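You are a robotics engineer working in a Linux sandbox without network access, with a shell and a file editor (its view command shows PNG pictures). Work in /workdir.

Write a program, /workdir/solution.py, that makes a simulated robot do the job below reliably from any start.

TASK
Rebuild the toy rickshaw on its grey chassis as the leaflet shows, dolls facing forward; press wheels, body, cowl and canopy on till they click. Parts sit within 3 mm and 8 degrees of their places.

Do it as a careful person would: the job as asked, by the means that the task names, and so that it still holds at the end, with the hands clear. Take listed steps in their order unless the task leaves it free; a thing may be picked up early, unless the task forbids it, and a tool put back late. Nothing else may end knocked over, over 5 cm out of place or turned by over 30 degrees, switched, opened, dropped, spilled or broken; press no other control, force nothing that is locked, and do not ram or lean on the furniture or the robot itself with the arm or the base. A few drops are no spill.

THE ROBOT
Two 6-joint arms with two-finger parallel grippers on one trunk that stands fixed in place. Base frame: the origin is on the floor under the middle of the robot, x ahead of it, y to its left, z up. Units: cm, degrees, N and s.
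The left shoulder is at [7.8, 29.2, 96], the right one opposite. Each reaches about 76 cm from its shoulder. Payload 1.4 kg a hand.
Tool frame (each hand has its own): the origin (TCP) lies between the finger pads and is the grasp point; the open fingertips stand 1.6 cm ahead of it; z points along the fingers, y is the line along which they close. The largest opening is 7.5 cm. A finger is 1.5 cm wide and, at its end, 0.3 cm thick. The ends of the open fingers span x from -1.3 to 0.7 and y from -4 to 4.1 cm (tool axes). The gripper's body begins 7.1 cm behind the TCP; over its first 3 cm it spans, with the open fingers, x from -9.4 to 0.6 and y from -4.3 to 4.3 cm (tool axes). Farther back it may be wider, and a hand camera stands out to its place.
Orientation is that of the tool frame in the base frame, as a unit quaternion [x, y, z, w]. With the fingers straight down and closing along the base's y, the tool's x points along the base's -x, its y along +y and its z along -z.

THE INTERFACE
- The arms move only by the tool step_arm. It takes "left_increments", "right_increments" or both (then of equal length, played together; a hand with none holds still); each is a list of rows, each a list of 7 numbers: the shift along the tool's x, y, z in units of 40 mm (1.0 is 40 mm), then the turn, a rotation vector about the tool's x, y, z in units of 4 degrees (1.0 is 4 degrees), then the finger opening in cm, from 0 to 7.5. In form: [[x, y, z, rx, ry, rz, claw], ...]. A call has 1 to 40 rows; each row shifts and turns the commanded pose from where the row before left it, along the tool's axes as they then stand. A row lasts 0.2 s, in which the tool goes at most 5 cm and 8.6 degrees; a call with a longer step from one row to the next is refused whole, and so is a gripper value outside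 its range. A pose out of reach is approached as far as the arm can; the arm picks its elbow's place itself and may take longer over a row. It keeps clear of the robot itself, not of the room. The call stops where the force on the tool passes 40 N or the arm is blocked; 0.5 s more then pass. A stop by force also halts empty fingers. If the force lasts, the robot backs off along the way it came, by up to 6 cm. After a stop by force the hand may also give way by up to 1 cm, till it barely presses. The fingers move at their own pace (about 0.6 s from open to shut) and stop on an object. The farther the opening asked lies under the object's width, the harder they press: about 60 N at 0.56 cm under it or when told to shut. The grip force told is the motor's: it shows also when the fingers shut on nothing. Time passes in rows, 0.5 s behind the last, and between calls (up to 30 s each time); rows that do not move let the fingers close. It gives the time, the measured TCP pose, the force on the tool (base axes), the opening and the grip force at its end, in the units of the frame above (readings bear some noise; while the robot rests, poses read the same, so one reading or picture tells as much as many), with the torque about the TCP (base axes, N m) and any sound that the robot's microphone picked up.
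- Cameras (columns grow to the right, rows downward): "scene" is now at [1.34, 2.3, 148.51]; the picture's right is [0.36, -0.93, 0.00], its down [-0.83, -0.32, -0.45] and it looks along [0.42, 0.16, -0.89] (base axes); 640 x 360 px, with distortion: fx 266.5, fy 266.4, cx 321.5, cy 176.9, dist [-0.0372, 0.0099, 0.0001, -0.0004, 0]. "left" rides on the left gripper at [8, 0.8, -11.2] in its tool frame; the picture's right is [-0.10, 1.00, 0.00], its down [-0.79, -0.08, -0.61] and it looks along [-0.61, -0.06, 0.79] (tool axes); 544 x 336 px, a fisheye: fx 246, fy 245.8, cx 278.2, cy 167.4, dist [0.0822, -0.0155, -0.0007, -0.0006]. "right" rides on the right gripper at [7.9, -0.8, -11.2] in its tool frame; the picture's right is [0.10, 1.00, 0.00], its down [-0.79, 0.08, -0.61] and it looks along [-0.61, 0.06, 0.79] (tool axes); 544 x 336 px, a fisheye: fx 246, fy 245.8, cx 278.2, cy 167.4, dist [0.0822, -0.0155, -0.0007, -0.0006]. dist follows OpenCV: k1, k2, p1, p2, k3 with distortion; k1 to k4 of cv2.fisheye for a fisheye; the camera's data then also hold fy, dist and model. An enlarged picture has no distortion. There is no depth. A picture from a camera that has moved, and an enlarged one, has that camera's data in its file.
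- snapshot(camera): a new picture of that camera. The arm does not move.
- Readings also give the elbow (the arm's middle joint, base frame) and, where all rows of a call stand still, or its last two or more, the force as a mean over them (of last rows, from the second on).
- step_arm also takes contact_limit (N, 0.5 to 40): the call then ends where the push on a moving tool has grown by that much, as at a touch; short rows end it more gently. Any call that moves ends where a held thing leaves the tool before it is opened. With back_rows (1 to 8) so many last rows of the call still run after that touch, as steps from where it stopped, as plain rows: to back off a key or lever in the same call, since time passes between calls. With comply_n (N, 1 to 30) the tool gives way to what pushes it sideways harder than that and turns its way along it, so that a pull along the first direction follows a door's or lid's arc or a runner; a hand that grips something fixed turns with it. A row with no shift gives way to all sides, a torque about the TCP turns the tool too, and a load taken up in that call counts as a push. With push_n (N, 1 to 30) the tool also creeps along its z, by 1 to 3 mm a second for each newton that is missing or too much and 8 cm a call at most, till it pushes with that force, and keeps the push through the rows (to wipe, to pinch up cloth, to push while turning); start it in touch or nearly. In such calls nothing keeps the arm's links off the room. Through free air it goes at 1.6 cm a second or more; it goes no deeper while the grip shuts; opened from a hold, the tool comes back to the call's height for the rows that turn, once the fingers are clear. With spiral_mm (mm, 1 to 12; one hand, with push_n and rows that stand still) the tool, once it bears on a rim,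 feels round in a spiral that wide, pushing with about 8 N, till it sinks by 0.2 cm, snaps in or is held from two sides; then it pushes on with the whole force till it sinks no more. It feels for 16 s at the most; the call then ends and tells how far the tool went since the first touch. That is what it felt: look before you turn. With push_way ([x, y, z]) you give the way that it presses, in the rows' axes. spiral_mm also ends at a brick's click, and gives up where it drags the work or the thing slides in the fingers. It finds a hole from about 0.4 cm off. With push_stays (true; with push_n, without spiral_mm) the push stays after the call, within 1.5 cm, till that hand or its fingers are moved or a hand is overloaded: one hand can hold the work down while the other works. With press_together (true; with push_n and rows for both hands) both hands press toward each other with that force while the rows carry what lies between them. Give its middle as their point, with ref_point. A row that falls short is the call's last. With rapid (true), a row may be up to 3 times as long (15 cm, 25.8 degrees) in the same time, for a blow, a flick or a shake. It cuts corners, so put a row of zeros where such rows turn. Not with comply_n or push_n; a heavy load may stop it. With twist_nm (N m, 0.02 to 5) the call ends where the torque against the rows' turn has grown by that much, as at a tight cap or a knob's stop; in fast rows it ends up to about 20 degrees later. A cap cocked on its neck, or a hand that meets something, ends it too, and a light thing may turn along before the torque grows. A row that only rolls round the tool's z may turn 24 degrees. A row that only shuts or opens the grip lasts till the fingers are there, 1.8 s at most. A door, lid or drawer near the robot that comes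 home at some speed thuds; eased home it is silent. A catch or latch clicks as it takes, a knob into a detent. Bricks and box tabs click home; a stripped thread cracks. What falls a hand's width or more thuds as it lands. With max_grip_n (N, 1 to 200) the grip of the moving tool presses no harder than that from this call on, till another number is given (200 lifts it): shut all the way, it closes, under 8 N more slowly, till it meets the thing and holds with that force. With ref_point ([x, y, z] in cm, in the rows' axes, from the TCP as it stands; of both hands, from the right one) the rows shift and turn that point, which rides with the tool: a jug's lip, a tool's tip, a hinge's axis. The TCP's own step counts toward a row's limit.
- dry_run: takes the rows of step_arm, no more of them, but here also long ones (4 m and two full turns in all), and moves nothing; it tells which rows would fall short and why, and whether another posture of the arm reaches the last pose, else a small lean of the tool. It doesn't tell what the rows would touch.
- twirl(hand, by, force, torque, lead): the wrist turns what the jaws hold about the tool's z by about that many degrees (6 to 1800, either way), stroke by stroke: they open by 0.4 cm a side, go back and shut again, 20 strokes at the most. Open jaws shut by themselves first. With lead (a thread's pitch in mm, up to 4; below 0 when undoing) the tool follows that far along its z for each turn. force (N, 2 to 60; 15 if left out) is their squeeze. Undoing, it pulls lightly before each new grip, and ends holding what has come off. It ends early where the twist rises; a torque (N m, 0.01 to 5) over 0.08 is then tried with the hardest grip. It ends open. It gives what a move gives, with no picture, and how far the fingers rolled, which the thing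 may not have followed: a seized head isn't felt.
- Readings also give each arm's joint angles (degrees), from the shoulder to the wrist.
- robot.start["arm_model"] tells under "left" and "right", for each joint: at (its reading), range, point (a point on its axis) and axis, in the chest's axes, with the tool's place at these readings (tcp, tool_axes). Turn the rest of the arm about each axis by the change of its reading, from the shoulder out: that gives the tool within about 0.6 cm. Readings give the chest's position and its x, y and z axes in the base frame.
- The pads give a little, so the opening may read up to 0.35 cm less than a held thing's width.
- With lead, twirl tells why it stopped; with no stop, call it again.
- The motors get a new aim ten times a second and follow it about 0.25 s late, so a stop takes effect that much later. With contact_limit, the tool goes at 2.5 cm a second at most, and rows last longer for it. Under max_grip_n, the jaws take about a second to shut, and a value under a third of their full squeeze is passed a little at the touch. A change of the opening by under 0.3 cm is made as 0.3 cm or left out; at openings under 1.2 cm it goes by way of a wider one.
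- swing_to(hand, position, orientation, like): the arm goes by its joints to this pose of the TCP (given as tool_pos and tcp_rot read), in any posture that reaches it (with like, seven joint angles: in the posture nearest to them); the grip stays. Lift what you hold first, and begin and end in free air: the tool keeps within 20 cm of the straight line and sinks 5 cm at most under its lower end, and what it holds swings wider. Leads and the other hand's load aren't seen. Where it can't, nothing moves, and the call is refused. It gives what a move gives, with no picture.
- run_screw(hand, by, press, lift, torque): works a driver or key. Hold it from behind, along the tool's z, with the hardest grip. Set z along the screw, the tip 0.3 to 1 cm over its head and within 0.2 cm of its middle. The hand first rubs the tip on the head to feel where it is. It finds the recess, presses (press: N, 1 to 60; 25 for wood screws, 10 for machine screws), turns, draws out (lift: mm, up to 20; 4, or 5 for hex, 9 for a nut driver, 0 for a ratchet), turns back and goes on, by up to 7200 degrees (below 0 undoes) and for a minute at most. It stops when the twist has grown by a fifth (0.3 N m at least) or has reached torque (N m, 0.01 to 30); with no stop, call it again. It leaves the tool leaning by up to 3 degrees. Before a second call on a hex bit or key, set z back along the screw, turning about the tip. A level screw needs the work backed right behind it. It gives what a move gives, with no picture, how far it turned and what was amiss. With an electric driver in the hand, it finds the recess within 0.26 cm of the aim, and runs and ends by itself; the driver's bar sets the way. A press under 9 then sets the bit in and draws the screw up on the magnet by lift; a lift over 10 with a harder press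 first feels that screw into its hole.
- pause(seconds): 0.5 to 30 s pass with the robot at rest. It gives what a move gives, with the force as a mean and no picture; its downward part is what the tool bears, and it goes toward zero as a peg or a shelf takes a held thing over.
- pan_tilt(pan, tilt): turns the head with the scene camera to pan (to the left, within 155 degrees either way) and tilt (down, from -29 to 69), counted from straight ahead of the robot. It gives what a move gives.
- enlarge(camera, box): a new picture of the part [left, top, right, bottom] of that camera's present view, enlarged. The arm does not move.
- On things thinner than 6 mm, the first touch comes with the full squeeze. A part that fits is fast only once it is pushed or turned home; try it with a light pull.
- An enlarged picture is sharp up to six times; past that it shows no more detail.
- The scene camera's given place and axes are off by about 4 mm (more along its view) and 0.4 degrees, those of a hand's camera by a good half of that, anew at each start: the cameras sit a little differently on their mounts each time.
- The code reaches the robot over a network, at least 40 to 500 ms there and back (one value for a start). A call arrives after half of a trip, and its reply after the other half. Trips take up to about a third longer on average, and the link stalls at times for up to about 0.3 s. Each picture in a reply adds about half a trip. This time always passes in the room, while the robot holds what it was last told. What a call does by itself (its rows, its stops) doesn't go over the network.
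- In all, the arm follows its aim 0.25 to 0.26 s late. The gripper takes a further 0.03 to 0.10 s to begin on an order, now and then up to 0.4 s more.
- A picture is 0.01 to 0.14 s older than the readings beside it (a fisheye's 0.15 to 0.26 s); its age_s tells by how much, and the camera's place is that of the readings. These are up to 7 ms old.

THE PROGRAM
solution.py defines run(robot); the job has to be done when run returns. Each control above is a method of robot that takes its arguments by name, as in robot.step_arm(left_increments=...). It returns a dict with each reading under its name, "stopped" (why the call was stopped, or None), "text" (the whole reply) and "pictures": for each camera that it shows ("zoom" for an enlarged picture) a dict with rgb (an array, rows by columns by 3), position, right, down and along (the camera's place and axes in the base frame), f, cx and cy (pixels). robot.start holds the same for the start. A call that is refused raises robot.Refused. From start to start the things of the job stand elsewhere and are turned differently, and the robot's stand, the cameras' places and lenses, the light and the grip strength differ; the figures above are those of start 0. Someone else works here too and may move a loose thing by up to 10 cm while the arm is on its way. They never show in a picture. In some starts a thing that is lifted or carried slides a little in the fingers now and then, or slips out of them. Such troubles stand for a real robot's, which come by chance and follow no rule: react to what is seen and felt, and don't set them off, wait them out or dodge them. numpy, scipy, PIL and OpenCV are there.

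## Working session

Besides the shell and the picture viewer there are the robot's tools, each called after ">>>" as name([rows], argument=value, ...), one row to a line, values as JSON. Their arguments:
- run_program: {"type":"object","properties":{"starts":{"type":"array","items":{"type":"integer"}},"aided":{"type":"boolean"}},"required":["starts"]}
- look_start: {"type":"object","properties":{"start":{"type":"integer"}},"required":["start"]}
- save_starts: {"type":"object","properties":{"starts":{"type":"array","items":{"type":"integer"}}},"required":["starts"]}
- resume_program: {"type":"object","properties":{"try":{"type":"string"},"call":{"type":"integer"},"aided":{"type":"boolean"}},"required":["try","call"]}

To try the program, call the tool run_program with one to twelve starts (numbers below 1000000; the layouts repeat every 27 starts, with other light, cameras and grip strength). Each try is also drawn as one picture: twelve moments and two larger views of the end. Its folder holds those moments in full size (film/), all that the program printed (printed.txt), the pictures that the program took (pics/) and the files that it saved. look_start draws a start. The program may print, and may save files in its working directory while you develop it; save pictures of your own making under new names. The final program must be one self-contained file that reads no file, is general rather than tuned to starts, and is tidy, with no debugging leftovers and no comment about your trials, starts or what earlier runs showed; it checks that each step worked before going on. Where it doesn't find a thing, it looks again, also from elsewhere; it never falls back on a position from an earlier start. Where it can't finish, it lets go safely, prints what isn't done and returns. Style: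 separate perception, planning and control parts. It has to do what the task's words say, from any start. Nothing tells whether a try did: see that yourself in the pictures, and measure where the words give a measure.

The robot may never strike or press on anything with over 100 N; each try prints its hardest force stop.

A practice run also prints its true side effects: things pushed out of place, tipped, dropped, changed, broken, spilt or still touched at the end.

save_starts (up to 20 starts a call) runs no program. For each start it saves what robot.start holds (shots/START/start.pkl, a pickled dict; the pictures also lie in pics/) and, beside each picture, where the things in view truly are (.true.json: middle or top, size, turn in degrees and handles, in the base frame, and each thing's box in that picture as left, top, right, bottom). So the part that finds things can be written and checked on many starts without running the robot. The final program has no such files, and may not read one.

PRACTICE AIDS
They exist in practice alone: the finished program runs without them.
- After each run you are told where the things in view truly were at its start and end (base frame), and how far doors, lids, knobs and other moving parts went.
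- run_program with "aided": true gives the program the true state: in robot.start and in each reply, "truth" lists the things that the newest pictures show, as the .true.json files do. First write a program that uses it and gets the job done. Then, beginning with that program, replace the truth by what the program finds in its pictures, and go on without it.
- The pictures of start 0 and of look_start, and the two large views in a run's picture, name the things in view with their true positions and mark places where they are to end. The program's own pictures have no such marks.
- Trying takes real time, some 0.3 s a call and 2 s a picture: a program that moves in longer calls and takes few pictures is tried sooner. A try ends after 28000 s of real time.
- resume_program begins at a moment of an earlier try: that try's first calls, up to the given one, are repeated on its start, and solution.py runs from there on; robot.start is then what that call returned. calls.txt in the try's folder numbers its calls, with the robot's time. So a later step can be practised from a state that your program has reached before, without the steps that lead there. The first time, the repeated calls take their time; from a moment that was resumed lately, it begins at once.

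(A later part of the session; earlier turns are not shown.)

```bash
cd /workdir; cat src/steps.py
```

```text
from collections import namedtuple
import numpy as np
from geo import *
from rig import *
from plan import *
from eyes import *


class Seat(namedtuple("Seat", "carrier local depths clicks lead via", defaults=[0, ()])):
    """A part's place on another thing. It goes in along its own -z and may touch at the given depths before home.
    Down to the last of them it is led so far ahead along the carrier's x, to pass clear of what stands behind it.
    Where the fit is too tight to be hit, it is edged in to the last depth by way of some poses."""

    @property
    def pose(self):
        return self.carrier.pose @ self.local

    def above(self, height, aside=(0, 0), led=True):
        return self.carrier.pose @ shift(self.lead * led) @ self.local @ shift(*aside, height)

    def offset(self, thing):
        """By how many cm and degrees a thing is off this place."""
        nearest = thing.shape.nearest_alike(self.pose, thing.pose)
        return norm(apply(nearest, thing.shape.middle) - thing.middle), angle_between(nearest, thing.pose)

    def holds(self, thing):
        cm, degrees = self.offset(thing)
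        return thing.found and thing.parent is self.carrier and cm < 0.24 and degrees < 5.5


class Worker:
    """What the hands can do with a thing."""

    def __init__(self, rig, eyes):
        self.rig, self.eyes = rig, eyes

    def go(self, hand, goal, still=0, together=False):
        """Moves a hand through the room. Unless they work together, the other one makes way if it has to."""
        width, room, mate = max(hand.width, hand.claw), Room(hand), self.rig.other(hand)
        arrived = arm_spheres(hand, goal, hand.solve(goal)[0], width, room.load)
        hindered = min(gap_between(arrived, room.mate), 9 if mate.load is None else mate.load.shape.gap(mate.load.pose, arrived, 9)) < 3
        for berth in (3.5, 8):
            route = Room(hand).route(goal, width, berth) if together or not hindered else None
            if route is None and not together:
                self.make_way(mate, arrived)
                route = Room(hand).route(goal, width, berth)
            route = route or Room(hand).route(goal, width, 1.5)
            if route is None:
                raise Trouble(f"the {hand.side} hand has no free way")
            if not hand.move(*route, cm=3 if hand.load else 4, still=still):
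                return
        self.rig.disturbed = True
        raise Trouble(f"the {hand.side} hand was stopped on its way")

    def make_way(self, hand, spheres):
        outward = np.sign(hand.chain.base[1]) * hand.chain.signs[0]
        room = Room(hand)
        goals = [hand.chain.pose(room.raised(hand.joints + [outward * swing, 0, 0, 0, 0, 0], height))
                 for swing in (15, 30, 45) for height in (1, 6, 14)]
        for goal in [*(goals if hand.load else []), self.parking(hand), *goals]:
            own = arm_spheres(hand, goal, hand.solve(goal)[0], hand.width, room.load)
            if gap_between(own, spheres) > 4 and room.gaps(goal, hand.width, room.load) > 1.5:
                route = room.route(goal, hand.width)
                if route:
                    hand.move(*route)
                    return

    def parking(self, hand):
        x, y, _ = hand.chain.base
        return shift(x + 20, y + 5 * np.sign(y), self.rig.level + 24) @ turn("y", 180)

    def view(self, hand, point, wish, distances=(18, 22, 27), keep_off=None):
        """Brings a hand's camera to where it sees a point, clear also of some spheres; tells whether it could."""
        room, later = Room(hand), Room(hand)
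        if keep_off is not None:
            later.mate = np.vstack([later.mate, keep_off])
        for goal, _ in zip(viewpoints(hand, point, wish, distances, later), range(6)):
            route = room.route(goal, max(hand.width, hand.claw))
            if route and not hand.move(*route, still=3):
                return True
        return False

    def rise(self, hand, height=11):
        """Lifts a hand that is down among the things."""
        room = Room(hand)
        lack = height - room.heights(hand.tool.pose, hand.width)
        if lack > 1:
            hand.move(*(room.route(hand.chain.pose(room.raised(hand.joints, lack)), hand.width, 1.5) or [hand.tool.pose]))

    def back_off(self, hand, distance=3.5):
        hand.move(hand.tool.pose @ shift(z=-distance), cm=1.5, still=3)

    def hover(self, thing, step):
        """The grasp, drawn back till the fingers are well clear of the thing."""
        backs = step.grasp @ pose(np.outer(-np.arange(3, 8.0), UP))
        clear = thing.shape.gap(np.eye(4), hand_spheres(backs, step.hand.claw)) > 1.2
        return backs[np.argmax(clear) if clear.any() else -1]

    def neighbours(self, thing, within):
        return [other for other in self.rig.things if other.found and other is not thing and not other.holder
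                and other.shape.reach < 10 and norm(other.middle - thing.middle) < within]

    def take(self, thing, step):
        hand = step.hand
        thing.failures.append((hand, step.grasp))
        hand.claw = min(7.5, step.width + 2.4)
        self.go(hand, thing.pose @ self.hover(thing, step), still=3)
        radius = max(thing.shape.reach + 1.5, 5)
        if not self.eyes.measure(hand, [thing, *self.neighbours(thing, radius + 1)], radius=radius)[0]:
            thing.failures.pop()
            thing.found = False
            raise Trouble(f"the {thing.name} is not where it was")
        goal = thing.pose @ step.grasp
        if hand.solve(goal)[1] < 1 or Room(hand, thing.members).gaps(goal, step.width + TIGHT, table=False) < -0.1:
            return
        self.close_in(thing, step)
        thing.attach(hand.tool)
        thing.loosen(spread((0.08, 0.12, 0.05), 2, step.grasp))
        self.know_pinch(thing, step)
        thing.failures.pop()
        hand.move(shift(z=2.5) @ hand.tool.pose, cm=1.2, still=3)
        self.check_hold(thing)

    def close_in(self, thing, step):
        """From hovering to a grip that has the width of the pinch."""
        hand = step.hand
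        hand.claw = opening = Room(hand, thing.members, alone=True).opening(thing.pose @ step.grasp, step.width)
        hand.move(thing.pose @ step.grasp @ shift(z=-2), cm=2, still=3, contact_limit=10)
        self.eyes.measure(hand, [thing])
        goal = thing.pose @ step.grasp
        hand.creep(goal, 0.1, 5)
        if hand.miss(goal) < 0.35:
            hand.grip(0)
            hand.gripped = hand.width
            if abs(hand.width + PAD_GIVE - step.width) < 0.22:
                return
            hand.grip(opening)
        self.back_off(hand, 4.5)
        thing.loosen(spread(0.4, 6, pose(thing.shape.middle)))
        thing.found = bool(thing.holder) or len(thing.failures) % 2 == 1
        raise Trouble(f"the {thing.name} was not gripped as planned")

    def know_pinch(self, thing, step):
        """The pads have centred the thing between them and turned it square."""
        now = inv(thing.local)
        miss = pose_twist(inv(step.grasp) @ now)
        square = step.grasp @ twist_pose(miss * [1, 0, 1, 0, 1, 0])
        if thing.shape.round:
            axial = pose(square[:3, 3], frame_along(UP, square[:3, 1]))
            self.rig.belief.tell(step.hand.tool, thing, inv(square) @ axial, (1, 0.04, 1), (1, 20, 20), axial)
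        else:
            self.rig.belief.tell(step.hand.tool, thing, np.eye(4), (1, 0.04, 1), (1, 20, 1.5), square)

    def check_hold(self, thing):
        if not self.eyes.measure(thing.holder, [thing])[0]:
            thing.loosen(thing.play(0.3, 6))

    def put(self, thing, step):
        hand = step.hand
        self.go(hand, shift(z=2.5) @ step.place @ inv(thing.local), still=3)
        self.may_have_slid(thing)
        self.check_hold(thing)
        goal = step.place @ inv(thing.local)
        if not hand.creep(shift(z=0.4) @ goal, 0.2, 2) and hand.miss(goal) > 0.65:
            hand.move(shift(z=4) @ hand.tool.pose, cm=1.5)
            self.rig.disturbed = True
            raise Trouble(f"something lies where the {thing.name} was to be put")
        free = hand.force
        for _ in range(6):
            aim = hand.aim
            self.rig.drive({hand: hand.steps_to_aim(shift(z=-0.15) @ aim)})
            if (hand.force - free)[2] > 2:
                break
        self.release(thing, self.rig.table, aim)
        thing.loosen(spread((0.1, 0.1, 0.05), 2, thing.upright_frame()))
        if not self.eyes.measure(hand, [thing])[0]:
            thing.found = False
            raise Trouble(f"the {thing.name} is not where it was put")

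    def may_have_slid(self, thing):
        thing.loosen(thing.play(0.06, 1.5))

    def release(self, thing, onto, aim):
        hand = thing.holder
        self.rig.drive({hand: hand.steps_to_aim(aim)})
        thing.attach(onto)
        hand.grip(Room(hand, thing.members, alone=True).opening(hand.tool.pose, hand.width + PAD_GIVE))
        self.back_off(hand)

    def hand_over(self, thing, step):
        giver, taker = thing.holder, step.hand
        self.go(giver, step.place @ inv(thing.local), still=1)
        self.may_have_slid(thing)
        self.check_hold(thing)
        taker.claw = min(7.5, step.width + 2.0)
        thing.failures.append((taker, step.grasp))
        self.go(taker, thing.pose @ self.hover(thing, step), still=3, together=True)
        for hand in (taker, giver):
            self.eyes.measure(hand, [thing, self.rig.other(hand).tool], radius=thing.shape.reach + 3)
        self.close_in(thing, step)
        thing.failures.pop()
        thing.attach(taker.tool)
        giver.grip(giver.width + 0.8)
        self.back_off(giver, 4.5)
        thing.loosen(spread(0.1, 2.5, step.grasp))
        self.check_hold(thing)

    def bring(self, thing, purpose):
        """Gets a thing into a hand, held as a purpose needs it."""
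        for _ in range(10):
            if not thing.found:
                raise Trouble(f"the {thing.name} is not found")
            hands = [hand for hand in self.rig.hands if hand.load in (None, thing)]
            step = Ways(self.rig, thing, purpose, hands).next_step()
            if step is None:
                break
            if step.kind == "keep":
                return step.hand
            {"take": self.take, "put": self.put, "pass": self.hand_over}[step.kind](thing, step)
        return None

    def lay(self, thing, choices):
        """Puts a thing down at the best of some places; tells whether there was a way.
        Each choice holds places at which the thing lies alike, and their costs."""
        places = np.concatenate([places for places, _ in choices])

        def costs(hand, grasps):
            return np.vstack([visit_costs(hand, thing.shape, grasps, places) + extra[:, None] for places, extra in choices])

        hand = self.bring(thing, lambda hand, grasps: costs(hand, grasps).min(0))
        if hand:
            held = present_grasp(thing)
            left = Room(hand, alone=True).crowding(costs(hand, held)[:, 0], places @ held.pose, held.width.repeat(len(places)))
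            if np.isfinite(left.min()):
                self.put(thing, Step("put", hand, held.pose[0], held.width[0], places[left.argmin()]))
                return True
        return False

    def set_aside(self, thing):
        """Puts a thing down on a free spot away from where it is, in whichever steady way it can, and best upright."""
        choices = []
        for rest, steadiness in thing.shape.rests:
            places, costs = free_places(self.rig, thing, rest @ inv(thing.free_spin())) if steadiness >= 8 else ([], [])
            if len(places):
                near = norm(apply(places, thing.shape.middle) - thing.middle) < 12
                choices.append((places, costs + 6 * near + penalty(steadiness, 18, 8) + 3 * (rest[2, 2] < 0.9)))
        if not (choices and self.lay(thing, choices)):
            raise Trouble(f"the {thing.name} can't be put aside")

    def hindrance(self, thing, purpose):
        """A thing in a hand, or a loose one nearby, without which there would be a way."""
        for hand in self.rig.hands:
            if hand.load not in (None, thing):
                return hand.load
        for other in sorted(self.neighbours(thing, 16), key=lambda other: norm(other.middle - thing.middle)):
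            if other.parent is self.rig.table and other.members == [other] and other.shape.pinches:
                other.found = False
                step = Ways(self.rig, thing, purpose, self.rig.hands).next_step()
                other.found = True
                if step:
                    return other
        return None

    def fetch(self, thing, purpose):
        """Like `bring`, but what hinders is first put aside if there is no other way."""
        for _ in range(3):
            hand = self.bring(thing, purpose)
            hindrance = None if hand else self.hindrance(thing, purpose)
            if hindrance is None:
                break
            self.set_aside(hindrance)
        if hand is None:
            thing.found = bool(thing.holder)
            raise Trouble(f"no grasp of the {thing.name} will do")
        return hand

    def look_at_seat(self, hands, thing, seat, also=()):
        point = apply(seat.pose, thing.shape.middle * [1, 1, 0.5] + 0.5 * UP)
        things = [*self.carriers(seat), thing, *also]
        return [self.eyes.measure(hand, things, point, max(thing.shape.reach + 1.5, 5))[things.index(thing)] for hand in hands]

    @staticmethod
    def carriers(seat):
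        carrier = seat.carrier
        return [carrier.parent, carrier] if isinstance(carrier.parent, Thing) else [carrier]

    def line_up(self, thing, seat, aim):
        """From hovering over its seat, brings a thing to just short of its last touch, guided by both cameras.
        Tells whether it came there freely."""
        hand = thing.holder

        def look():
            if not any(self.look_at_seat([hand, self.rig.other(hand)], thing, seat)):
                hand.move(seat.above(seat.depths[0] + 2.5) @ inv(thing.local), cm=1.5, still=3)
                thing.loosen(thing.play(0.6, 15))
                raise Trouble(f"the {thing.name} is not seen in the hand")

        self.may_have_slid(thing)
        look()
        for depth in seat.depths:
            edgewise = len(seat.via) and depth == seat.depths[-1]
            if not (self.edge_in(thing, seat) if edgewise else hand.creep(seat.above(depth + 0.35, aim) @ inv(thing.local), 0.2, 2)):
                return False
            for _ in range(3):
                look()
                goal = seat.above(depth + 0.15, aim, depth > seat.depths[-1]) @ inv(thing.local)
                aside = norm(((goal - hand.tool.pose)[:3, 3] @ seat.pose[:3, :3])[:2])
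                if not hand.creep(goal, 0.055):
                    return False
                if aside < 0.15:
                    break
        return True

    def edge_in(self, thing, seat):
        """Lets one side of a part in first and leans it on the vehicle, which gives way, till the other side follows."""
        hand, free = thing.holder, thing.holder.force
        stopped = hand.move(*(seat.pose @ seat.via @ inv(thing.local)), cm=0.12, degrees=1.5, still=2, contact_limit=14)
        self.jostled(seat, 0.25)
        return not stopped and (hand.force - free)[2] < 4.5

    def jostled(self, seat, cm):
        """The vehicle may have been pushed by so much at a seat."""
        base = self.carriers(seat)[0]
        base.loosen(spread((cm, cm, 0.03), (0.3, 0.3, 0.6 + 5 * cm), inv(base.pose) @ seat.pose))

    def push_home(self, thing, seat, aim, misses):
        """Pushes along the seat's axis in small steps and eases off again; tells whether the thing went home.
        A hand that holds the carrier keeps it in its place. Where the thing bears on the rim is added to `misses`."""
        hand, holder, rig = thing.holder, seat.carrier.holder, self.rig
        axes, free, clicks = seat.pose[:3, :3], hand.force, rig.clicks
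        slack = {who: inv(who.tool.read) @ who.aim for who in (hand, holder) if who}
        anchor, home, push, touches = holder and holder.tool.pose, False, 0, []
        for _ in range(40):
            *aside, height = (inv(seat.pose) @ thing.pose)[:3, 3]
            steering = 0.7 * (push < 2 and height > seat.depths[-1] - 0.2)
            moves = {hand: hand.steps_to_aim(pose(axes @ (*steering * (aim - aside), -0.2)) @ hand.aim)}
            if holder:
                moves[holder] = holder.steps([anchor], 1.5, 4)
            stopped = rig.drive(moves)
            push, (*aside, height) = (hand.force - free) @ axes[:, 2], (inv(seat.pose) @ thing.pose)[:3, 3]
            if push > 1.5 and height > seat.depths[-1] - 0.25:
                touches.append(aside)
            deep = height < max(0.3, 0.5 * seat.depths[-1])
            home = rig.clicks > clicks if seat.clicks else deep and push > (3 if height < 0.08 else 9)
            if home or stopped or push > (33 if deep else 12 if height < seat.depths[-1] - 0.25 else 6.5):
                break
        rig.drive({who: who.steps_to_aim(who.tool.read @ rest) for who, rest in slack.items()})
        misses += touches[:1]
        return home

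    def insert(self, thing, seat):
        """Brings a held thing into its seat and lets go of it."""
        hand, clicks, misses = thing.holder, self.rig.clicks, []
        self.go(hand, seat.above(seat.depths[0] + 1.6) @ inv(thing.local), still=3, together=True)
        for _ in range(8):
            aim = likeliest_aim(misses)
            if self.line_up(thing, seat, aim) and self.push_home(thing, seat, aim, misses) or seat.clicks and self.rig.clicks > clicks:
                break
            entered = (inv(seat.pose) @ thing.pose)[2, 3] < seat.depths[-1] + 0.1
            way = [seat.above(seat.depths[-1] + 0.6, led=False), seat.above(seat.depths[0] + 0.9)]
            hand.move(*(way[0 if entered else 1:] @ inv(thing.local)), cm=1, still=3)
            self.jostled(seat, 0.1)
        else:
            thing.failures.append((hand, inv(thing.local)))
            raise Trouble(f"the {thing.name} does not go home")
        self.release(thing, seat.carrier, hand.aim)
        self.jostled(seat, 0.08)
```

```bash
cd /workdir; cat src/job.py
```

```text
from collections import Counter
import numpy as np
from geo import *
from scout import *

DECK = 1.2
BODY_AT, COWL_AT, CANOPY_AT = shift(3.52, 0, DECK), shift(12.01, 0, DECK), shift(6.33, 0, DECK + 2.7)
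WHEELS_AT = [shift(x, side * y, 0.7) @ turn("x", -90 * side) for x, y in ((2.82, 2.56), (14.73, 0.42)) for side in (1, -1)]
BODY_VIA, CANOPY_VIA = (np.array([shift(x, y, z) @ turn("x", roll) for x, y, z, roll in way]) for way in (
    [(0, 0.3, 1.5, 0), (0, 0.3, 1.25, 7), (0, -0.15, 1.25, 7), (0, -0.3, 0.98, 0)],
    [(-0.25, -0.22, 0.85, 0), (-0.25, -0.22, 0.53, 6), (-0.25, 0.15, 0.53, 6), (-0.25, 0.3, 0.27, 0), (0.12, 0.3, 0.27, 0)]))
MOUNTS = dict(  # for each part in the leaflet's order, what makes up its Seat
    body=("chassis", BODY_AT, (1.35, 0.8), True, 0, BODY_VIA),
    cowl=("chassis", COWL_AT, (0.8,), True),
    seat=("chassis", shift(8.89, 0, DECK), (0.73,), False),
    bench=("chassis", BODY_AT @ shift(-1.24, 0, 0.9), (2.3, 0.6), False, 0.2),
    handlebar=("chassis", COWL_AT @ shift(-0.9, 0, 2.68), (0.98,), False),
    driver=("seat", shift(z=1.99), (0.8,), False, 0.25),
    passenger=("bench", shift(z=1.3), (0.8,), False, 0.3),
    canopy=("chassis", CANOPY_AT, (2.3, 0.65, 0.12), True, -0.25, CANOPY_VIA),
    suitcase=("chassis", CANOPY_AT @ shift(-1.75, 0, 5.61), (0.8,), False))
SPINNERS = "handlebar", "driver", "passenger"
PARTS = dict(chassis=CHASSIS, body=BODY, cowl=COWL, seat=SEAT, bench=BENCH, handlebar=HANDLEBAR, driver=DRIVER,
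             passenger=PASSENGER, canopy=CANOPY, suitcase=SUITCASE)


class Job:
    """Builds the rickshaw in the leaflet's order."""

    def __init__(self, robot):
        self.rig = rig = Rig(robot)
        self.eyes = Eyes(rig)
        self.worker = Worker(rig, self.eyes)
        self.parts = {name: Thing(rig, name, shape) for name, shape in PARTS.items()}
        self.wheels = [Thing(rig, "wheel", WHEEL) for _ in WHEELS_AT]
        self.chassis = self.parts["chassis"]
        self.scout = Scout(rig, self.eyes, self.worker)
        self.stationed = False

    def steps_left(self):
        """What is still to do, in its order: a label, a method and its arguments."""
        rig, mounted = self.rig, sum(wheel not in self.rig.things for wheel in self.wheels)
        return [*[("look around", self.look_around)] * (rig.site is None),
                *((f"mount wheel {n + 1}", self.mount_wheel, at) for n, at in enumerate(WHEELS_AT) if n >= mounted),
                *[("stand the chassis on its wheels", self.station)] * (not self.is_standing()),
                *((f"mount the {name}", self.mount, name) for name in MOUNTS if not self.is_mounted(name))]

    def is_standing(self):
        return self.stationed and not self.chassis.holder and self.chassis.pose[2, 2] > 0.95

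    def seat_of(self, name):
        carrier, *rest = MOUNTS[name]
        return Seat(self.parts[carrier], *rest)

    def is_mounted(self, name):
        return self.parts[name] not in self.rig.things or self.seat_of(name).holds(self.parts[name])

    def run(self):
        tries, smooth = Counter(), True
        while self.steps_left() and tries[self.steps_left()[0][0]] < 7:
            label = self.steps_left()[0][0]
            tries[label] += 1
            smooth = self.attempt(label, smooth, tries[label])
        self.finish()

    def attempt(self, label, smooth, count):
        """Does the next step, after a new look if the last one went wrong; tells whether this one went well."""
        try:
            if not smooth and self.rig.site is not None:
                thorough, self.rig.disturbed = self.rig.disturbed or count in (3, 5), False
                self.scout.search(thorough)
            for _, action, *arguments in self.steps_left()[:1]:
                action(*arguments)
            return True
        except Trouble as trouble:
            print(f"Trying to {label}: {trouble}")
            return False

    def finish(self):
        """Puts down what is still held, takes the hands away and tells how things stand."""
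        left = [label for label, *_ in self.steps_left()]
        for hand in self.rig.hands:
            try:
                if hand.load:
                    self.worker.set_aside(hand.load)
                self.worker.go(hand, self.worker.parking(hand))
            except Trouble as trouble:
                print(f"Clearing the {hand.side} hand: {trouble}")
        print("Not done: " + ", ".join(left) if left else "The rickshaw is built.")

    def look_around(self):
        for hand in self.rig.hands:
            self.eyes.know_fingers(hand)
        self.scout.survey()
        self.choose_site()

    def choose_site(self):
        """Ranks the places for the vehicle, also by how many parts can be brought there without a new grasp."""
        places, costs = sites(self.rig, self.chassis)
        if not len(places):
            raise Trouble("there is no free place on the table")
        for name, (carrier, local, *_) in MOUNTS.items():
            thing = self.parts[name]
            if thing.found and thing.parent is self.rig.table and carrier == "chassis":
                seats = places @ shift(-7.5, 0, 1.05) @ local @ turn("z", np.arange(0, 360, 360 / thing.shape.alike))[:, None]
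                costs = costs + carrying_costs(self.rig, thing, seats).min(0)
        order = np.argsort(costs)[:60]
        self.rig.site = places[order[0]]
        return places[order], costs[order]

    def station(self):
        """Stands the vehicle on its wheels where both hands reach it."""
        places, costs = self.choose_site()
        rest = min((rest for rest, _ in self.chassis.shape.rests), key=lambda rest: -rest[2, 2])
        if not self.worker.lay(self.chassis, [(places @ rest, 2 * (costs - costs[0]))]):
            raise Trouble("the chassis can't be stood on its wheels")
        self.rig.site, self.stationed = pose(self.chassis.middle * [1, 1, 0] + self.rig.level * UP), True

    def merge(self, thing, seat):
        """A part that has clicked on is from now on a piece of the chassis."""
        self.chassis.shape = self.chassis.shape.joined(thing.shape, seat.local)
        self.rig.things.remove(thing)

    def mount_wheel(self, local):
        rig, worker, chassis = self.rig, self.worker, self.chassis
        seat = Seat(chassis, local, (0.8,), True, 0.4 * (abs(local[1, 3]) < 1))
        loose = [wheel for wheel in self.wheels if wheel in rig.things]
        wheel = min(loose, key=lambda wheel: (not wheel.holder, not wheel.found, norm(wheel.middle - rig.site[:3, 3])))
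        presser = rig.other(chassis.holder) if chassis.holder else rig.hands[
            distances_out(rig, np.array([wheel.middle for wheel in loose])).sum(1).argmin()]
        holder = rig.other(presser)
        for _ in range(3):
            worker.fetch(chassis, lambda hand, grasps: holding_costs(grasps, local) + (0 if hand is holder else np.inf))
            worker.fetch(wheel, lambda hand, grasps: pressing_costs(grasps) + (0 if hand is presser else np.inf))
            if chassis.holder:
                break
        else:
            raise Trouble("the chassis and a wheel can't be held at once")
        options = []
        for spin in turn("z", np.arange(0, 360, 30) - heading(inv(wheel.local)[:3, 1])):
            holding, pressing = inv(local @ spin) @ inv(chassis.local), inv(wheel.local)
            gap = gap_between(hand_spheres(pressing, presser.width + 0.8), hand_spheres(holding, holder.width))
            found = gap > 0.4 and meeting(rig, (holder, holding, holder.width), (presser, shift(z=1) @ pressing, presser.width), 45, 4)
            if found:
                options.append((found[0] + penalty(gap, 1.2, 0.4) + 3 * (local @ spin @ pressing)[0, 1] ** 2, spin, found[1] @ holding))
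        if not options:
            wheel.failures.append((presser, inv(wheel.local)))
            worker.set_aside(wheel)
            raise Trouble("the hands can't meet")
        _, spin, holding = min(options, key=lambda option: option[0])
        seat = seat._replace(local=local @ spin)
        worker.go(holder, holding, still=3)
        worker.may_have_slid(chassis)
        worker.check_hold(chassis)
        worker.insert(wheel, seat)
        self.merge(wheel, seat)

    def mount(self, name):
        rig, worker, thing, seat = self.rig, self.worker, self.parts[name], self.seat_of(name)
        seats, depths = [seat._replace(local=seat.local @ turn("z", spin)) for spin in (0, 180)[:thing.shape.alike]], seat.depths
        if thing.shape.round and thing.found and not thing.holder:
            self.scout.face(thing)
        hand = worker.fetch(thing, lambda hand, grasps: np.min([mounting_costs(hand, thing, grasps, seat) for seat in seats], 0))
        held = present_grasp(thing)
        seat = min(seats, key=lambda seat: mounting_costs(hand, thing, held, seat)[0])
        worker.go(hand, seat.above(depths[0] + 2.5) @ held.pose[0], still=1)
        tools = seat.pose @ pose(np.outer([0, depths[0] + 1.6], UP)) @ held.pose[0]
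        point, watcher = apply(seat.pose, 0.8 * UP), rig.other(hand)
        own = unit((point - apply(tools[0], hand.camera.local[:3, 3])) * [1, 1, 0])
        points = apply(seat.above(depths[-1]), thing.shape.corners[::1 + len(thing.shape.corners) // 16])
        screens = [(hand.tool.shape, shift(z=depths[-1]) @ tools[0]), *((part.shape, part.pose) for part in self.chassis.members)]
        worker.view(watcher, point, lambda sights: 5 * ((sights @ own) ** 2 + sights[:, 2] ** 2) + 6 * hidden(points, sights, screens),
                    keep_off=np.vstack(arm_spheres(hand, tools, hand.solve(tools)[0], hand.width + SPARE, hand.load_spheres())))
        if not any(self.eyes.measure(who, self.chassis.members, self.chassis.middle, 10)[0] for who in (watcher, hand)):
            self.chassis.found = False
            raise Trouble("the chassis is not where it was")
        worker.insert(thing, seat)
        if seat.clicks:
            self.merge(thing, seat)
        else:
            self.check_seat(thing, seat, [hand, watcher])

    def check_seat(self, thing, seat, hands):
        """Sees how a part sits that has just been let go, and whether the other loose ones have kept their places."""
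        others = [part for part in self.chassis.members if part not in (thing, *self.worker.carriers(seat))]
        thing.loosen(spread(0.1, 2, pose(thing.shape.middle)))
        for part in others:
            part.loosen(spread(0.02, (0.5, 0.5, 7 if part.name in SPINNERS else 1)))
        thing.found = any(self.worker.look_at_seat(hands, thing, seat, others))
        if not seat.holds(thing):
            raise Trouble(f"the {thing.name} does not sit right")
        self.rig.belief.tell(seat.carrier, thing, seat.local, (0.04, 0.04, 0.02), (0.7, 0.7, 60))


def holding_costs(grasps, wheel_at):
    """How well grasps of the chassis suit the pressing on of a wheel."""
    tools, costs = grasps.pose, np.full(len(grasps.pose), np.inf)
    fit = np.flatnonzero((np.abs(tools[:, 2, 2]) > 0.8) & (np.abs(tools[:, 1, 1]) > 0.95))
    spheres = hand_spheres(tools[fit], grasps.width[fit])
    gaps = np.min([WHEEL.gap(wheel_at @ shift(z=height), spheres) for height in (0, 1, 2, 3)], 0)
    axle = apply(inv(tools[fit]), wheel_at[:3, 3])
    costs[fit] = penalty(gaps, 0.8, 0.25) + 2 * penalty(-norm(axle - UP), -2, -4.5) + 2 * (axle[:, 0] < 0) + 12 * (1 - np.abs(tools[fit, 2, 2]))
    return costs


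def pressing_costs(grasps):
    """How well grasps of a wheel suit pressing it on: from the spokes' side, with the fingers short of its back."""
    clear = lowest(hand_spheres(grasps.pose, grasps.width)) > 0.02
    return np.where(clear & (lean(grasps.pose) < 50), (lean(grasps.pose) / 22) ** 2, np.inf)


def carrying_costs(rig, thing, seats):
    """What it costs, beyond the cheapest grasp, to bring a thing straight from where it lies to each seat."""
    grasps, totals, least = grasps_of(thing.shape), [], np.inf
    for hand in rig.hands:
        costs = visit_costs(hand, thing.shape, grasps, thing.pose[None])[0] + grasps.cost
        best = np.argsort(costs)[:40]
        tools = seats[..., None, :, :] @ grasps.pose[best]
        totals.append((costs[best] + reach_cost(hand, tools, shift(z=3) @ tools, tools @ shift(z=-3.5))).min(-1))
        least = min(least, costs.min())
    return np.minimum(np.min(totals, 0) - least, Ways.PUT) if np.isfinite(least) else np.zeros(seats.shape[:-2])


def mounting_costs(hand, thing, grasps, seat):
    """How well grasps suit bringing a part down on its seat."""
    tools = seat.pose @ grasps.pose
    costs = reach_cost(hand, tools, shift(z=seat.depths[0] + 1.6) @ tools, tools @ shift(z=-3.5))
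    costs = np.where(lean(tools) < 80, costs + (lean(tools) / (25 if seat.clicks else 45)) ** 2, np.inf)
    return Room(hand, [thing], alone=True).crowding(costs, tools, grasps.width)
```

```bash
cd /workdir; cat src/plan.py
```

```text
import functools
from collections import namedtuple
import numpy as np
from scipy.spatial import cKDTree
from scipy.spatial.distance import cdist
from geo import *
from parts import *


def _hand_spheres():
    """Spheres (x, y, z, radius) in the tool frame that stand for the shut hand, and how each moves as it opens."""
    sections, rows = np.array(FINGER_SECTIONS)[::-1], []
    for z in (1.48, 1.25, 0.95, 0.6, 0.2, -0.25, -0.8, -1.4, -2.1, -2.9, -3.8, -4.8, -5.9):
        xf, a, b, xb, c, d = (np.interp(z, sections[:, 0], column) for column in sections.T[1:])
        for s in np.linspace(0, 1, 4 if z > 0.9 else 6):
            inner, outer = a + s * (c - a), b + s * (d - b)
            radius = (outer - inner) / 2
            x = xf - 0.7 * radius + s * (xb - xf + 1.4 * radius)
            rows += [(x, side * (inner + radius), z, radius - 0.03 * min(z, 0), side / 2) for side in (-1, 1)]
    rows += [(x, y, -7.9, 1.9, 0) for x in np.linspace(-8.2, -0.5, 4) for y in np.linspace(-4.2, 4.2, 5)]
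    rows += [(x, 0, -12.2, 1.5, 0) for x in (0, 2, 4, 6)]
    rows = np.array([*rows, (8.75, 0, -12.2, 3.0, 0), (-4.4, 0, -12.5, 4.0, 0), (-4.4, 0, -17, 5.0, 0)])
    return rows[:, :4], np.outer(rows[:, 4], (0, 1, 0, 0))


HAND, OPENING = _hand_spheres()


def moved(t, spheres):
    points = apply(t, spheres[..., :3])
    return np.concatenate([points, np.broadcast_to(spheres[..., 3:], (*points.shape[:-1], 1))], -1)


def hand_spheres(tools, width):
    return moved(tools, HAND + np.multiply.outer(width, OPENING))


def arm_spheres(hand, tools, joints, width, load=None):
    """Spheres in the room for an arm with its hand and the spheres that ride in it."""
    axes = hand.chain.forward(joints)[1]
    links = np.stack([axes[..., a, :] + s * (axes[..., a + 1, :] - axes[..., a, :])
                      for a in (1, 2) for s in (0.25, 0.5, 0.75, 1)], -2)
    links = np.concatenate([links, np.full_like(links[..., :1], 5.5)], -1)
    return np.concatenate([hand_spheres(tools, width), links, *([] if load is None else [moved(tools, load)])], -2)


def lowest(spheres):
    return (spheres[..., 2] - spheres[..., 3]).min(-1)


def gap_between(spheres, others):
    """The gap between each of some sets of spheres and one other set."""
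    flat = spheres.reshape(-1, 4)
    gaps = np.full(len(flat), 9.0)
    low, high = others[:, :3].min(0) - 13, others[:, :3].max(0) + 13
    near = np.all((flat[:, :3] > low) & (flat[:, :3] < high), 1)
    gaps[near] = (cdist(flat[near, :3], others[:, :3]) - others[:, 3]).min(1) - flat[near, 3]
    return gaps.reshape(spheres.shape[:-1]).min(-1)


def in_batches(function, tools, widths):
    widths = np.broadcast_to(widths, len(tools))
    return np.concatenate([[], *(function(tools[i:i + 100], widths[i:i + 100]) for i in range(0, len(tools), 100))])


def penalty(room, ample, least):
    """The cost of having so much room: none if it is ample, endless under the least."""
    return np.where(room < least, np.inf, 4 * np.clip((ample - room) / (ample - least), 0, 1) ** 2)


def reach_cost(hand, tools, *others):
    """How awkward it is for a hand to reach tool poses, and with each the poses that go with it."""
    return penalty(np.min([hand.solve(t)[1] for t in (tools, *others)], 0), 20, 3)


class Room:
    """What a hand has to keep clear of, as things stand now; with `alone`, the other arm is thought away."""

    def __init__(self, hand, ignore=(), alone=False):
        rig, mate = hand.rig, hand.rig.other(hand)
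        self.hand, self.level = hand, rig.level
        self.placed = [(thing.shape, thing.pose) for thing in rig.things if thing.found and thing not in ignore
                       and thing.holder is not hand and not (alone and thing.holder)]
        self.placed += [(BASE_PLATE, np.eye(4)), (MAST, np.eye(4)), *rig.fences]
        self.mate = None if alone else arm_spheres(mate, mate.tool.pose, mate.joints, mate.width)
        self.load = hand.load_spheres()

    def gaps(self, tools, width, load=None, table=True):
        """The least clearance of the arm at each pose, up to 2 cm."""
        return self.clearances(tools, width, load, table).min(0)

    def clearances(self, tools, width, load=None, table=True):
        """How far the arm is at each pose from the things, and from the other arm."""
        spheres = arm_spheres(self.hand, tools, self.hand.solve(tools)[0], width, load)
        flat = spheres[..., :3].reshape(-1, 3)
        low, high = flat.min(0), flat.max(0)
        gaps = [shape.gap(t, spheres) for shape, t in self.placed
                if norm(apply(t, shape.middle) - np.clip(apply(t, shape.middle), low, high)) < shape.reach + 7]
        gaps.append(np.minimum(lowest(spheres) - self.level + (0 if table else 0.7), 2))
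        return np.array([np.min(gaps, 0), gaps[-1] + 9 if self.mate is None else gap_between(spheres, self.mate)])

    def crowding(self, costs, tools, widths):
        """Adds to the finite costs of grasping at tool poses what the nearness of things costs."""
        costs, open_ = costs.copy(), np.flatnonzero(np.isfinite(costs))
        gaps = functools.partial(self.gaps, table=False)
        added = penalty(in_batches(gaps, tools[open_], widths[open_] + SPARE), 0.7, 0.02)
        tight = open_[added > 3]
        added[added > 3] = 3 + penalty(in_batches(gaps, tools[tight], widths[tight] + TIGHT), 0.7, -0.03)
        costs[open_] += added
        return costs

    def opening(self, tool, width):
        """How wide the fingers may open about something of this width."""
        return min(7.5, width + np.clip(SPARE + 2 * self.gaps(tool, width + SPARE, table=False) - 0.4, TIGHT, SPARE))

    def route(self, goal, width, berth=3.5):
        """Poses that lead to `goal` clear of everything, and by so much of the other arm; or None."""
        hand = self.hand
        start, (end, leeway) = hand.joints, hand.solve(goal)
        if leeway < 0:
            return None
        ends = hand.chain.pose(np.array([start, end]))
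        tight, low = self.clearances(ends, width, self.load), self.heights(ends, width)
        for vias in self._detours(start, end):
            corners = [start, *vias, end]
            poses = hand.chain.pose(np.vstack([np.linspace(a, b, 2 + int(np.abs(b - a) @ [1, 1, 0.8, 0.5, 0.4, 0.3] / 3))[1:]
                                               for a, b in zip(corners, corners[1:])]))
            away = cdist(poses[:, :3, 3], ends[:, :3, 3]) + angle_between(poses[:, None], ends) / 20
            needs = np.minimum([[1.5], [berth]], np.min(tight[:, None] - 0.1 + 0.2 * away, 2))
            cruising = np.minimum(5, np.min(low - 2 + 0.5 * cdist(poses[:, :2, 3], ends[:, :2, 3]), 1))
            if np.all(self.heights(poses, width) > cruising) and all(
                    np.all(self.clearances(poses[::stride], width, self.load) >= needs[:, ::stride]) for stride in (6, 1)):
                return [*poses[:-1], goal]
        return None

    def heights(self, tools, width):
        """How far the hand and its load are over the table."""
        spheres = [hand_spheres(tools, width), *([] if self.load is None else [moved(tools, self.load)])]
        return lowest(np.concatenate(spheres, -2)) - self.level

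    def raised(self, joints, height):
        """Joint angles with the tool higher up, and nearer to the shoulder where it has to be."""
        t = self.hand.chain.pose(joints)
        inward = unit((self.hand.chain.base - t[:3, 3]) * [1, 1, 0])
        found, leeway = self.hand.solve(pose(np.outer([0, 2, 5, 9, 14], inward) + height * UP) @ t)
        return found[np.argmax(leeway > 1)] if leeway.max() > 1 else joints

    def drawn_back(self, joints, distance):
        found, leeway = self.hand.solve(self.hand.chain.pose(joints) @ shift(z=-distance))
        return found if leeway > 1 else joints

    def _detours(self, start, end):
        yield []
        for way in (3, 7, 14):
            for aside in (self.raised, self.drawn_back):
                first, last = aside(start, way), aside(end, way)
                yield from ([first], [last], [first, last])
        random = np.random.default_rng(0)
        for _ in range(80):
            first, last = (random.choice([self.raised, self.drawn_back])(q, random.uniform(2, 14)) for q in (start, end))
            middle = first + (last - first) * random.uniform(0, 1, 6) + random.normal(0, 1, 6) * [15, 0, 0, 0, 10, 20]
            middle = self.raised(middle + [0, -random.uniform(0, 30), 0, 0, 0, 0], random.uniform(0, 8))
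            if self.hand.chain.leeway(middle) > 2:
                yield [first, middle, last]


Grasps = namedtuple("Grasps", "pose width cost")  # tool poses in a thing's frame, with what belongs to each
SPARE, TIGHT = 1.0, 0.45  # by how much the fingers open wider than what they take, with room and without
PAD_GIVE = 0.09  # by how much the opening reads less than what is gripped
PAD_POINTS = [(0.25, 1.34, 5.0), (0.27, 1.22, 2.0), (-0.1, 1.22, 2.5), (0, 1.05, 1.0), (-0.12, 0.62, 0.3), (-0.25, 0.17, 0.0)]


@functools.lru_cache(maxsize=32)
def grasps_of(shape):
    """Every way to close the fingers on a shape's pinches without touching it elsewhere."""
    poses, widths, costs = [], [], []
    for middle, axis, width, cost in shape.pinches:
        for sign in (1, -1):
            closing = sign * direction(axis)
            first = pose(middle, frame_along(-UP if abs(closing[2]) < 0.5 else (1, 0, 0), closing))
            for x, z, shallowness in PAD_POINTS:
                poses += list(first @ turn("y", np.arange(0, 360, 9)) @ shift(-x, 0, -z))
                widths += [width] * 40
                costs += [cost + shallowness] * 40
    poses, widths, costs = np.array(poses), np.array(widths), np.array(costs)
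    free = in_batches(lambda tools, width: shape.gap(np.eye(4), hand_spheres(tools, width + 0.4)), poses, widths) > 0.05
    return Grasps(poses[free], widths[free], costs[free])


def present_grasp(thing):
    """The grasp in which a thing is held. It can be kept, but not be taken anew."""
    return Grasps(inv(thing.local)[None], np.array([thing.holder.width + PAD_GIVE]), np.array([np.inf]))


def lean(tools):
    """By how many degrees tools point away from straight down."""
    return angle_to(tools[..., :3, 2], -UP)


def visit_costs(hand, shape, grasps, places):
    """For each place and grasp, how awkward it is to have the hand there. At all places the shape lies alike."""
    support = apply(places[0], shape.corners)[:, 2].min()
    least = np.where(np.isfinite(grasps.cost), 0.04, -0.15)
    clear = np.flatnonzero(lowest(hand_spheres(places[0] @ grasps.pose, grasps.width + SPARE)) > support + least)
    costs = np.full((len(places), len(grasps.pose)), np.inf)
    for row, place in zip(costs, places):
        tools = place @ grasps.pose[clear]
        row[clear] = reach_cost(hand, tools, tools @ shift(z=-3), shift(z=2.5) @ tools) + (lean(tools) / 40) ** 2
    return costs


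Step = namedtuple("Step", "kind hand grasp width place")


class Ways:
    """Finds the cheapest chain of takes, puts and handovers that ends in a grasp fit for a purpose.
    `purpose(hand, grasps)` gives each grasp's cost for it. A state is a hand together with a grasp."""

    PUT, PASS = 6.0, 16.0

    def __init__(self, rig, thing, purpose, hands):
        self.rig, self.thing, self.hands = rig, thing, hands
        self.spin, self.holder = thing.free_spin(), thing.holder
        self.grasps = grasps_of(thing.shape)._replace(pose=self.spin @ grasps_of(thing.shape).pose)
        if self.holder:
            self.grasps = Grasps(*map(np.concatenate, zip(self.grasps, present_grasp(thing))))
        self.count = len(self.grasps.pose)
        self.grip_costs = np.concatenate([self.grasps.cost + thing.misses(hand, self.grasps.pose) for hand in hands])
        self.end_costs = np.concatenate([purpose(hand, self.grasps) for hand in hands])
        self.rooms = [Room(hand, thing.members, alone=True) for hand in hands]
        self.places, self.place_costs, self.visits = np.zeros((0, 4, 4)), np.zeros(0), np.zeros((0, len(self.grip_costs)))
        self.handy, self.passes, self.checked = [], None, set()
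        if self.holder:
            self.start = np.full(len(self.grip_costs), np.inf)
            self.start[(hands.index(self.holder) + 1) * self.count - 1] = 0
        else:
            self.start = self._crowded(thing.pose, self._visits(thing.pose[None])[0]) + self.grip_costs

    def next_step(self):
        """What to do now; None if there is no way."""
        for widen, good_enough in ((None, self.PUT + 3), (self._add_places, self.PASS + 12), (self._add_passes, np.inf)):
            if widen:
                widen()
            cost, states, vias = self._cheapest()
            while cost < good_enough and not self._confirm(states, vias):
                cost, states, vias = self._cheapest()
            if cost < good_enough:
                self.cost, self.plan = cost, (states, vias)
                if not self.holder or not vias:
                    return self._step("keep" if self.holder else "take", states[0])
                if vias[0] >= 0:
                    return self._step("put", states[0], self.places[vias[0]])
                return self._step("pass", states[1], self._meeting(*states[:2]))
        return None

    def _step(self, kind, state, place=None):
        hand, grasp = divmod(state, self.count)
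        return Step(kind, self.hands[hand], self.grasps.pose[grasp], self.grasps.width[grasp], place)

    def _visits(self, places):
        return np.hstack([visit_costs(hand, self.thing.shape, self.grasps, places) for hand in self.hands])

    def _crowded(self, place, costs):
        return np.concatenate([room.crowding(part, place @ self.grasps.pose, self.grasps.width)
                               for room, part in zip(self.rooms, costs.reshape(len(self.hands), -1))])

    def _add_places(self):
        for rest, steadiness in self.thing.shape.rests:
            places, costs = free_places(self.rig, self.thing, rest @ inv(self.spin)) if steadiness >= 8 else ([], [])
            if len(places):
                self.places, self.visits = np.r_[self.places, places], np.r_[self.visits, self._visits(places)]
                self.place_costs = np.r_[self.place_costs, costs + self.PUT + penalty(steadiness, 18, 8) / 2]

    def _add_passes(self):
        if len(self.hands) == 2:
            firm = np.flatnonzero(self.grasps.cost < 3.5)
            self.handy = np.union1d(np.random.default_rng(0).permutation(firm)[:500], [self.count - 1])
            along = self.grasps.pose[self.handy, :3, 2]
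            self.passes = np.where(along @ along.T < 0.3, self.PASS, np.inf)

    def _cheapest(self):
        """The cost, the states, and between them the places (-1 for a handover) of the best way, as far as known."""
        costs, trail, best, everyone = self.start, [], (np.inf, [], []), np.arange(len(self.start))
        for _ in range(4):
            states, vias = [int(np.argmin(costs + self.end_costs))], []
            if (costs + self.end_costs)[states[0]] < best[0]:
                cost = (costs + self.end_costs)[states[0]]
                for before, via in trail[::-1]:
                    states, vias = [int(before[states[0]]), *states], [int(via[states[0]]), *vias]
                best = cost, states, vias
            if not len(self.places) or costs.min() + self.PUT >= best[0]:
                break
            putting = self.visits + costs
            taking = self.visits + (putting.min(1) + self.place_costs)[:, None]
            via = taking.argmin(0)
            before, reached = putting.argmin(1)[via], taking[via, everyone]
            for giver in range(2 if len(self.handy) else 0):
                givers, takers = self.handy + giver * self.count, self.handy + (1 - giver) * self.count
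                passing = self.passes + costs[givers, None]
                better = passing.min(0) < reached[takers]
                takers = takers[better]
                reached[takers], before[takers], via[takers] = passing.min(0)[better], givers[passing.argmin(0)[better]], -1
            costs = reached + self.grip_costs
            trail.append((before, via))
        return best

    def _confirm(self, states, vias):
        """Looks closer at the first leg that was only thought to be free; tells whether all of them were known."""
        for giver, taker, via in zip(states, states[1:], vias):
            if via >= 0:
                if via not in self.checked:
                    self.checked.add(via)
                    self.visits[via] = self._crowded(self.places[via], self.visits[via])
                    return False
                continue
            pair = np.searchsorted(self.handy, [giver % self.count, taker % self.count])
            for grasp in pair:
                if (grasp,) not in self.checked:
                    self.checked.add((grasp,))
                    open_ = np.flatnonzero(np.isfinite(self.passes[grasp]))
                    poses, widths, _ = (column[self.handy] for column in self.grasps)
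                    gaps = gripper(round(widths[grasp] + 0.4, 1)).gap(poses[grasp], hand_spheres(poses[open_], widths[open_] + 0.5))
                    self.passes[grasp, open_] = self.passes[open_, grasp] = self.PASS + 2 * penalty(gaps, 0.9, 0.15)
                    return False
            if self._meeting(giver, taker) is None:
                self.passes[tuple(pair)] = np.inf
                return False
        return True

    def _meeting(self, *states):
        middle = pose(self.thing.shape.middle)
        sides = [(step.hand, inv(middle) @ step.grasp, step.width + SPARE) for step in (self._step(None, s) for s in states)]
        found = meeting(self.rig, *sides, 180, self.thing.shape.reach)
        return None if found is None else found[1] @ inv(middle)


def meeting(rig, first, second, slant, reach):
    """A place over the table where two hands can work on one thing, and its cost. Each side is a hand, its tool's
    pose in the frame that is sought, and its opening. That frame's z slants by so many degrees at most."""
    random, count = np.random.default_rng(0), 12000
    turns = turn("z", random.uniform(0, 360, count))
    turns = turns @ turn("x", np.degrees(np.arccos(random.uniform(np.cos(np.radians(slant)), 1, count))))
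    turns = turns @ turn("z", random.uniform(0, 360, count))
    offsets = random.uniform((-4, -10, 3), (12, 10, 24), (count, 3))
    frames = pose(rig.site[:3, 3] + offsets) @ turns
    costs = offsets[:, 2] / 4 + norm(offsets[:, :2]) / 8 + 2 * (angle_to(frames[:, :3, 2], UP) / slant) ** 2
    for hand, tool, _ in (first, second):
        frames, costs = frames[np.isfinite(costs)], costs[np.isfinite(costs)]
        costs = costs + 2 * penalty(np.min([hand.solve(frames @ tool @ shift(z=z))[1] for z in (0, -4)], 0), 25, 7)
    order = np.argsort(costs)[:min(120, np.isfinite(costs).sum())]
    ball = np.array([[0, 0, 0, reach]])
    for batch in (order[start:start + 15] for start in range(0, len(order), 15)):
        gaps = [Room(hand, alone=True).gaps(frames[batch] @ tool, width, moved(inv(tool), ball)) for hand, tool, width in (first, second)]
        for index in batch[np.min(gaps, 0) > 1.8]:
            arms = [arm_spheres(hand, frames[index] @ tool, hand.solve(frames[index] @ tool)[0], width)
                    for hand, tool, width in (first, second)]
            if min(gap_between(a[a[:, 3] > 1.4], b) for a, b in (arms, arms[::-1])) > 0.8:
                return costs[index], frames[index]
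    return None


SIGHTS = np.array([turn("z", azimuth) @ turn("y", 90 + dip) for dip in (12, 24, 36, 50, 65, 85)
                   for azimuth in range(0, 360, 15 if dip < 60 else 40)])


def viewpoints(hand, point, wish, distances, room):
    """Free poses of the tool from which its camera sees a point past the fingers, the best first.
    `wish(directions)` tells what each direction of sight costs; the later distances cost more."""
    sights, axes = SIGHTS[:, :3, 2], (SIGHTS @ (turn("z", np.arange(0, 360, 24)) @ turn("y", 21))[:, None])[..., :3, :3]
    tools = pose(point - np.multiply.outer(distances, sights)[:, None] - axes @ hand.camera.local[:3, 3], axes)
    joints, leeway = hand.solve(tools)
    costs = wish(sights) + penalty(leeway, 15, 3) + np.abs(joints - hand.joints) @ [1, 1, 0.7, 0.5, 0.5, 0.3] / 80
    costs += penalty(tools[..., 0, 3] - hand.chain.base[0], 20, 10)
    costs, tools = (costs + 1.2 * np.arange(len(distances))[:, None, None]).ravel(), tools.reshape(-1, 4, 4)
    order = np.argsort(costs)[:min(1500, np.isfinite(costs).sum())]
    for batch in (order[start:start + 40] for start in range(0, len(order), 40)):
        yield from tools[batch[room.gaps(tools[batch], hand.width, room.load) > 1.7]]


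def hidden(points, sights, placed):
    """For each direction of sight, the share of some points that shapes at their poses would hide."""
    lines = points[:, None] - np.multiply.outer(np.arange(1.0, 14, 0.7), sights).transpose(1, 0, 2)[:, None]
    lines = np.concatenate([lines, np.full_like(lines[..., :1], 0.2)], -1)
    return np.mean(np.min([np.ones(lines.shape[:2]), *(shape.gap(t, lines, 0.1) for shape, t in placed)], 0) < 0, 1)


def likeliest_aim(misses):
    """By how much a seat most likely lies beside where it is seen, given the places at which a part has missed it."""
    spots = np.stack(np.meshgrid(*[np.linspace(-0.4, 0.4, 33)] * 2), -1).reshape(-1, 2)
    hits = np.exp(-(cdist(spots, np.vstack([spots, *misses])) / 0.13) ** 2)
    odds = np.exp(-0.5 * (norm(spots) / 0.15) ** 2) * np.prod(1 - 0.85 * hits[:, len(spots):], 1)
    return spots[np.argmax(odds @ hits[:, :len(spots)])]


GROUND = np.stack(np.meshgrid(np.arange(14.0, 100), np.arange(-65.0, 95), indexing="ij"), -1)


def on_ground(chart, points):
    """Looks points up in a chart that has a value for each point of the ground."""
    cells = np.clip(np.rint(points[..., :2] - GROUND[0, 0]).astype(int), 0, np.array(chart.shape) - 1)
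    return chart[cells[..., 0], cells[..., 1]]


def free_room(rig, ignore):
    """Charts of how far the table's edge or the nearest thing is, and of where a tray is."""
    points, room, on_tray = np.dstack([GROUND, np.full(rig.ground.shape, rig.level)]), rig.ground, np.zeros(rig.ground.shape, bool)
    for thing in rig.things:
        if thing.found and not thing.holder and thing not in ignore:
            if thing.shape.reach < 15:
                gaps = cKDTree(apply(thing.pose, thing.shape.skin[:, :3])[:, :2]).query(GROUND)[0] - 0.5
            else:
                beyond = np.abs(apply(inv(thing.pose), points)[..., :2]) - thing.shape.high[:2]
                gaps = norm(np.maximum(beyond, 0))
                if thing.shape is TRAY:
                    on_tray |= gaps == 0
                    gaps = np.maximum(gaps, -beyond.max(-1) - 0.8)
            room = np.minimum(room, gaps)
    return room, on_tray


def distances_out(rig, points):
    """How far points lie from each arm's base, along the table."""
    return np.array([norm((points - hand.chain.base)[..., :2]) for hand in rig.hands])


def free_frames(rig, thing, size, trays):
    """Level frames on the table or a tray, by spot and heading, and the room about a footprint of this half size."""
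    room, on_tray = free_room(rig, thing.members)
    spots = GROUND[(room > size.min() + 1) & (trays | ~on_tray)]
    spots = np.column_stack([spots, rig.level + TRAY_FLOOR * on_ground(on_tray, spots)])
    spots = spots[distances_out(rig, spots).min(0) < 56]
    frames = pose(spots)[:, None] @ turn("z", np.arange(0, 360, 20))
    footprint = np.stack(np.meshgrid(*(np.linspace(-s, s, int(s / 1.3) + 2) for s in size), 0), -1).reshape(-1, 3)
    return frames, on_ground(room, apply(frames, footprint)).min(-1)


def free_places(rig, thing, rest):
    """Where a thing can be laid in a rest, and the costs: for each heading, a place for both hands and one for each."""
    frames, room = free_frames(rig, thing, np.abs(apply(rest, thing.shape.corners)[:, :2]).max(0), True)
    stretch = np.maximum(np.abs(distances_out(rig, frames[..., :3, 3]) - 40) - 4, 0) / 3
    costs = penalty(room, 5, 1.2) + norm((frames - rig.site)[..., :3, 3]) / 30
    best = np.zeros(costs.shape, bool)
    for each in (*stretch, stretch.max(0)) if len(frames) else ():
        best[(costs + each).argmin(0), np.arange(costs.shape[1])] = True
    best &= np.isfinite(costs)
    return frames[best] @ rest, costs[best]


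def sites(rig, chassis):
    """Level poses on the bare table for the middle of the vehicle, some for each heading, and their costs."""
    frames, room = free_frames(rig, chassis, np.array([8.2, 3.7]), False)
    distances = distances_out(rig, frames[..., :3, 3])
    costs = 2 * penalty(room, 7, 1.5) + (np.maximum(distances - 46, 0) + np.maximum(34 - distances, 0)).sum(0) / 2
    best = np.isfinite(costs) & (np.argsort(np.argsort(costs, 0), 0) < 8)
    return frames[best], costs[best]


def lying_odds(rig, lost, ground, placed):
    """How likely it is for each point of the ground that one of some lost things lies there."""
    odds = (0.05 if 0 < len(lost) < 3 else 0.6) * (rig.ground > -2) * (distances_out(rig, ground).min(0) < 58)
    for thing in lost:
        if thing.parent is not None:
            odds += 2 * np.exp(-0.5 * (norm(ground - thing.middle * [1, 1, 0] - rig.level * UP) / 9) ** 2)
    balls = np.dstack([ground, np.zeros(odds.shape)])[:, :, None]
    for shape, t in placed:
        odds += (shape is TRAY) * np.all(np.abs(apply(inv(t), ground)[..., :2]) < TRAY.high[:2] + 5, -1)
    for shape, t in placed:
        odds *= shape.gap(t, balls) > 0
    return odds


def bounds(rig, points, brinks):
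    """From points that are known to be over the table, and its front edge if that was seen: a chart of how far inside
    its edge each point of the ground is at least, and fences before what may stand beside and behind."""
    frame = max(brinks, key=lambda brink: -apply(inv(brink), points.mean(0))[0], default=np.eye(4))
    low, high = (function(apply(inv(frame), points)[:, :2], 0) for function in (np.min, np.max))
    low[0] = min(low[0], 2.5) if brinks else low[0]
    ground = (GROUND - frame[:2, 3]) @ frame[:2, :2]
    left, right, back = max(points[:, 1].max() + 9, 58), min(points[:, 1].min() - 9, -58), points[:, 0].max() + 12
    fences = [shift(y=left) @ turn("z", 90), shift(y=right) @ turn("z", -90), shift(back, 0, -68)]
    return np.minimum(ground - low, high - ground).min(-1) + 1.5, [(WALL, rig.table.pose @ fence) for fence in fences]
```

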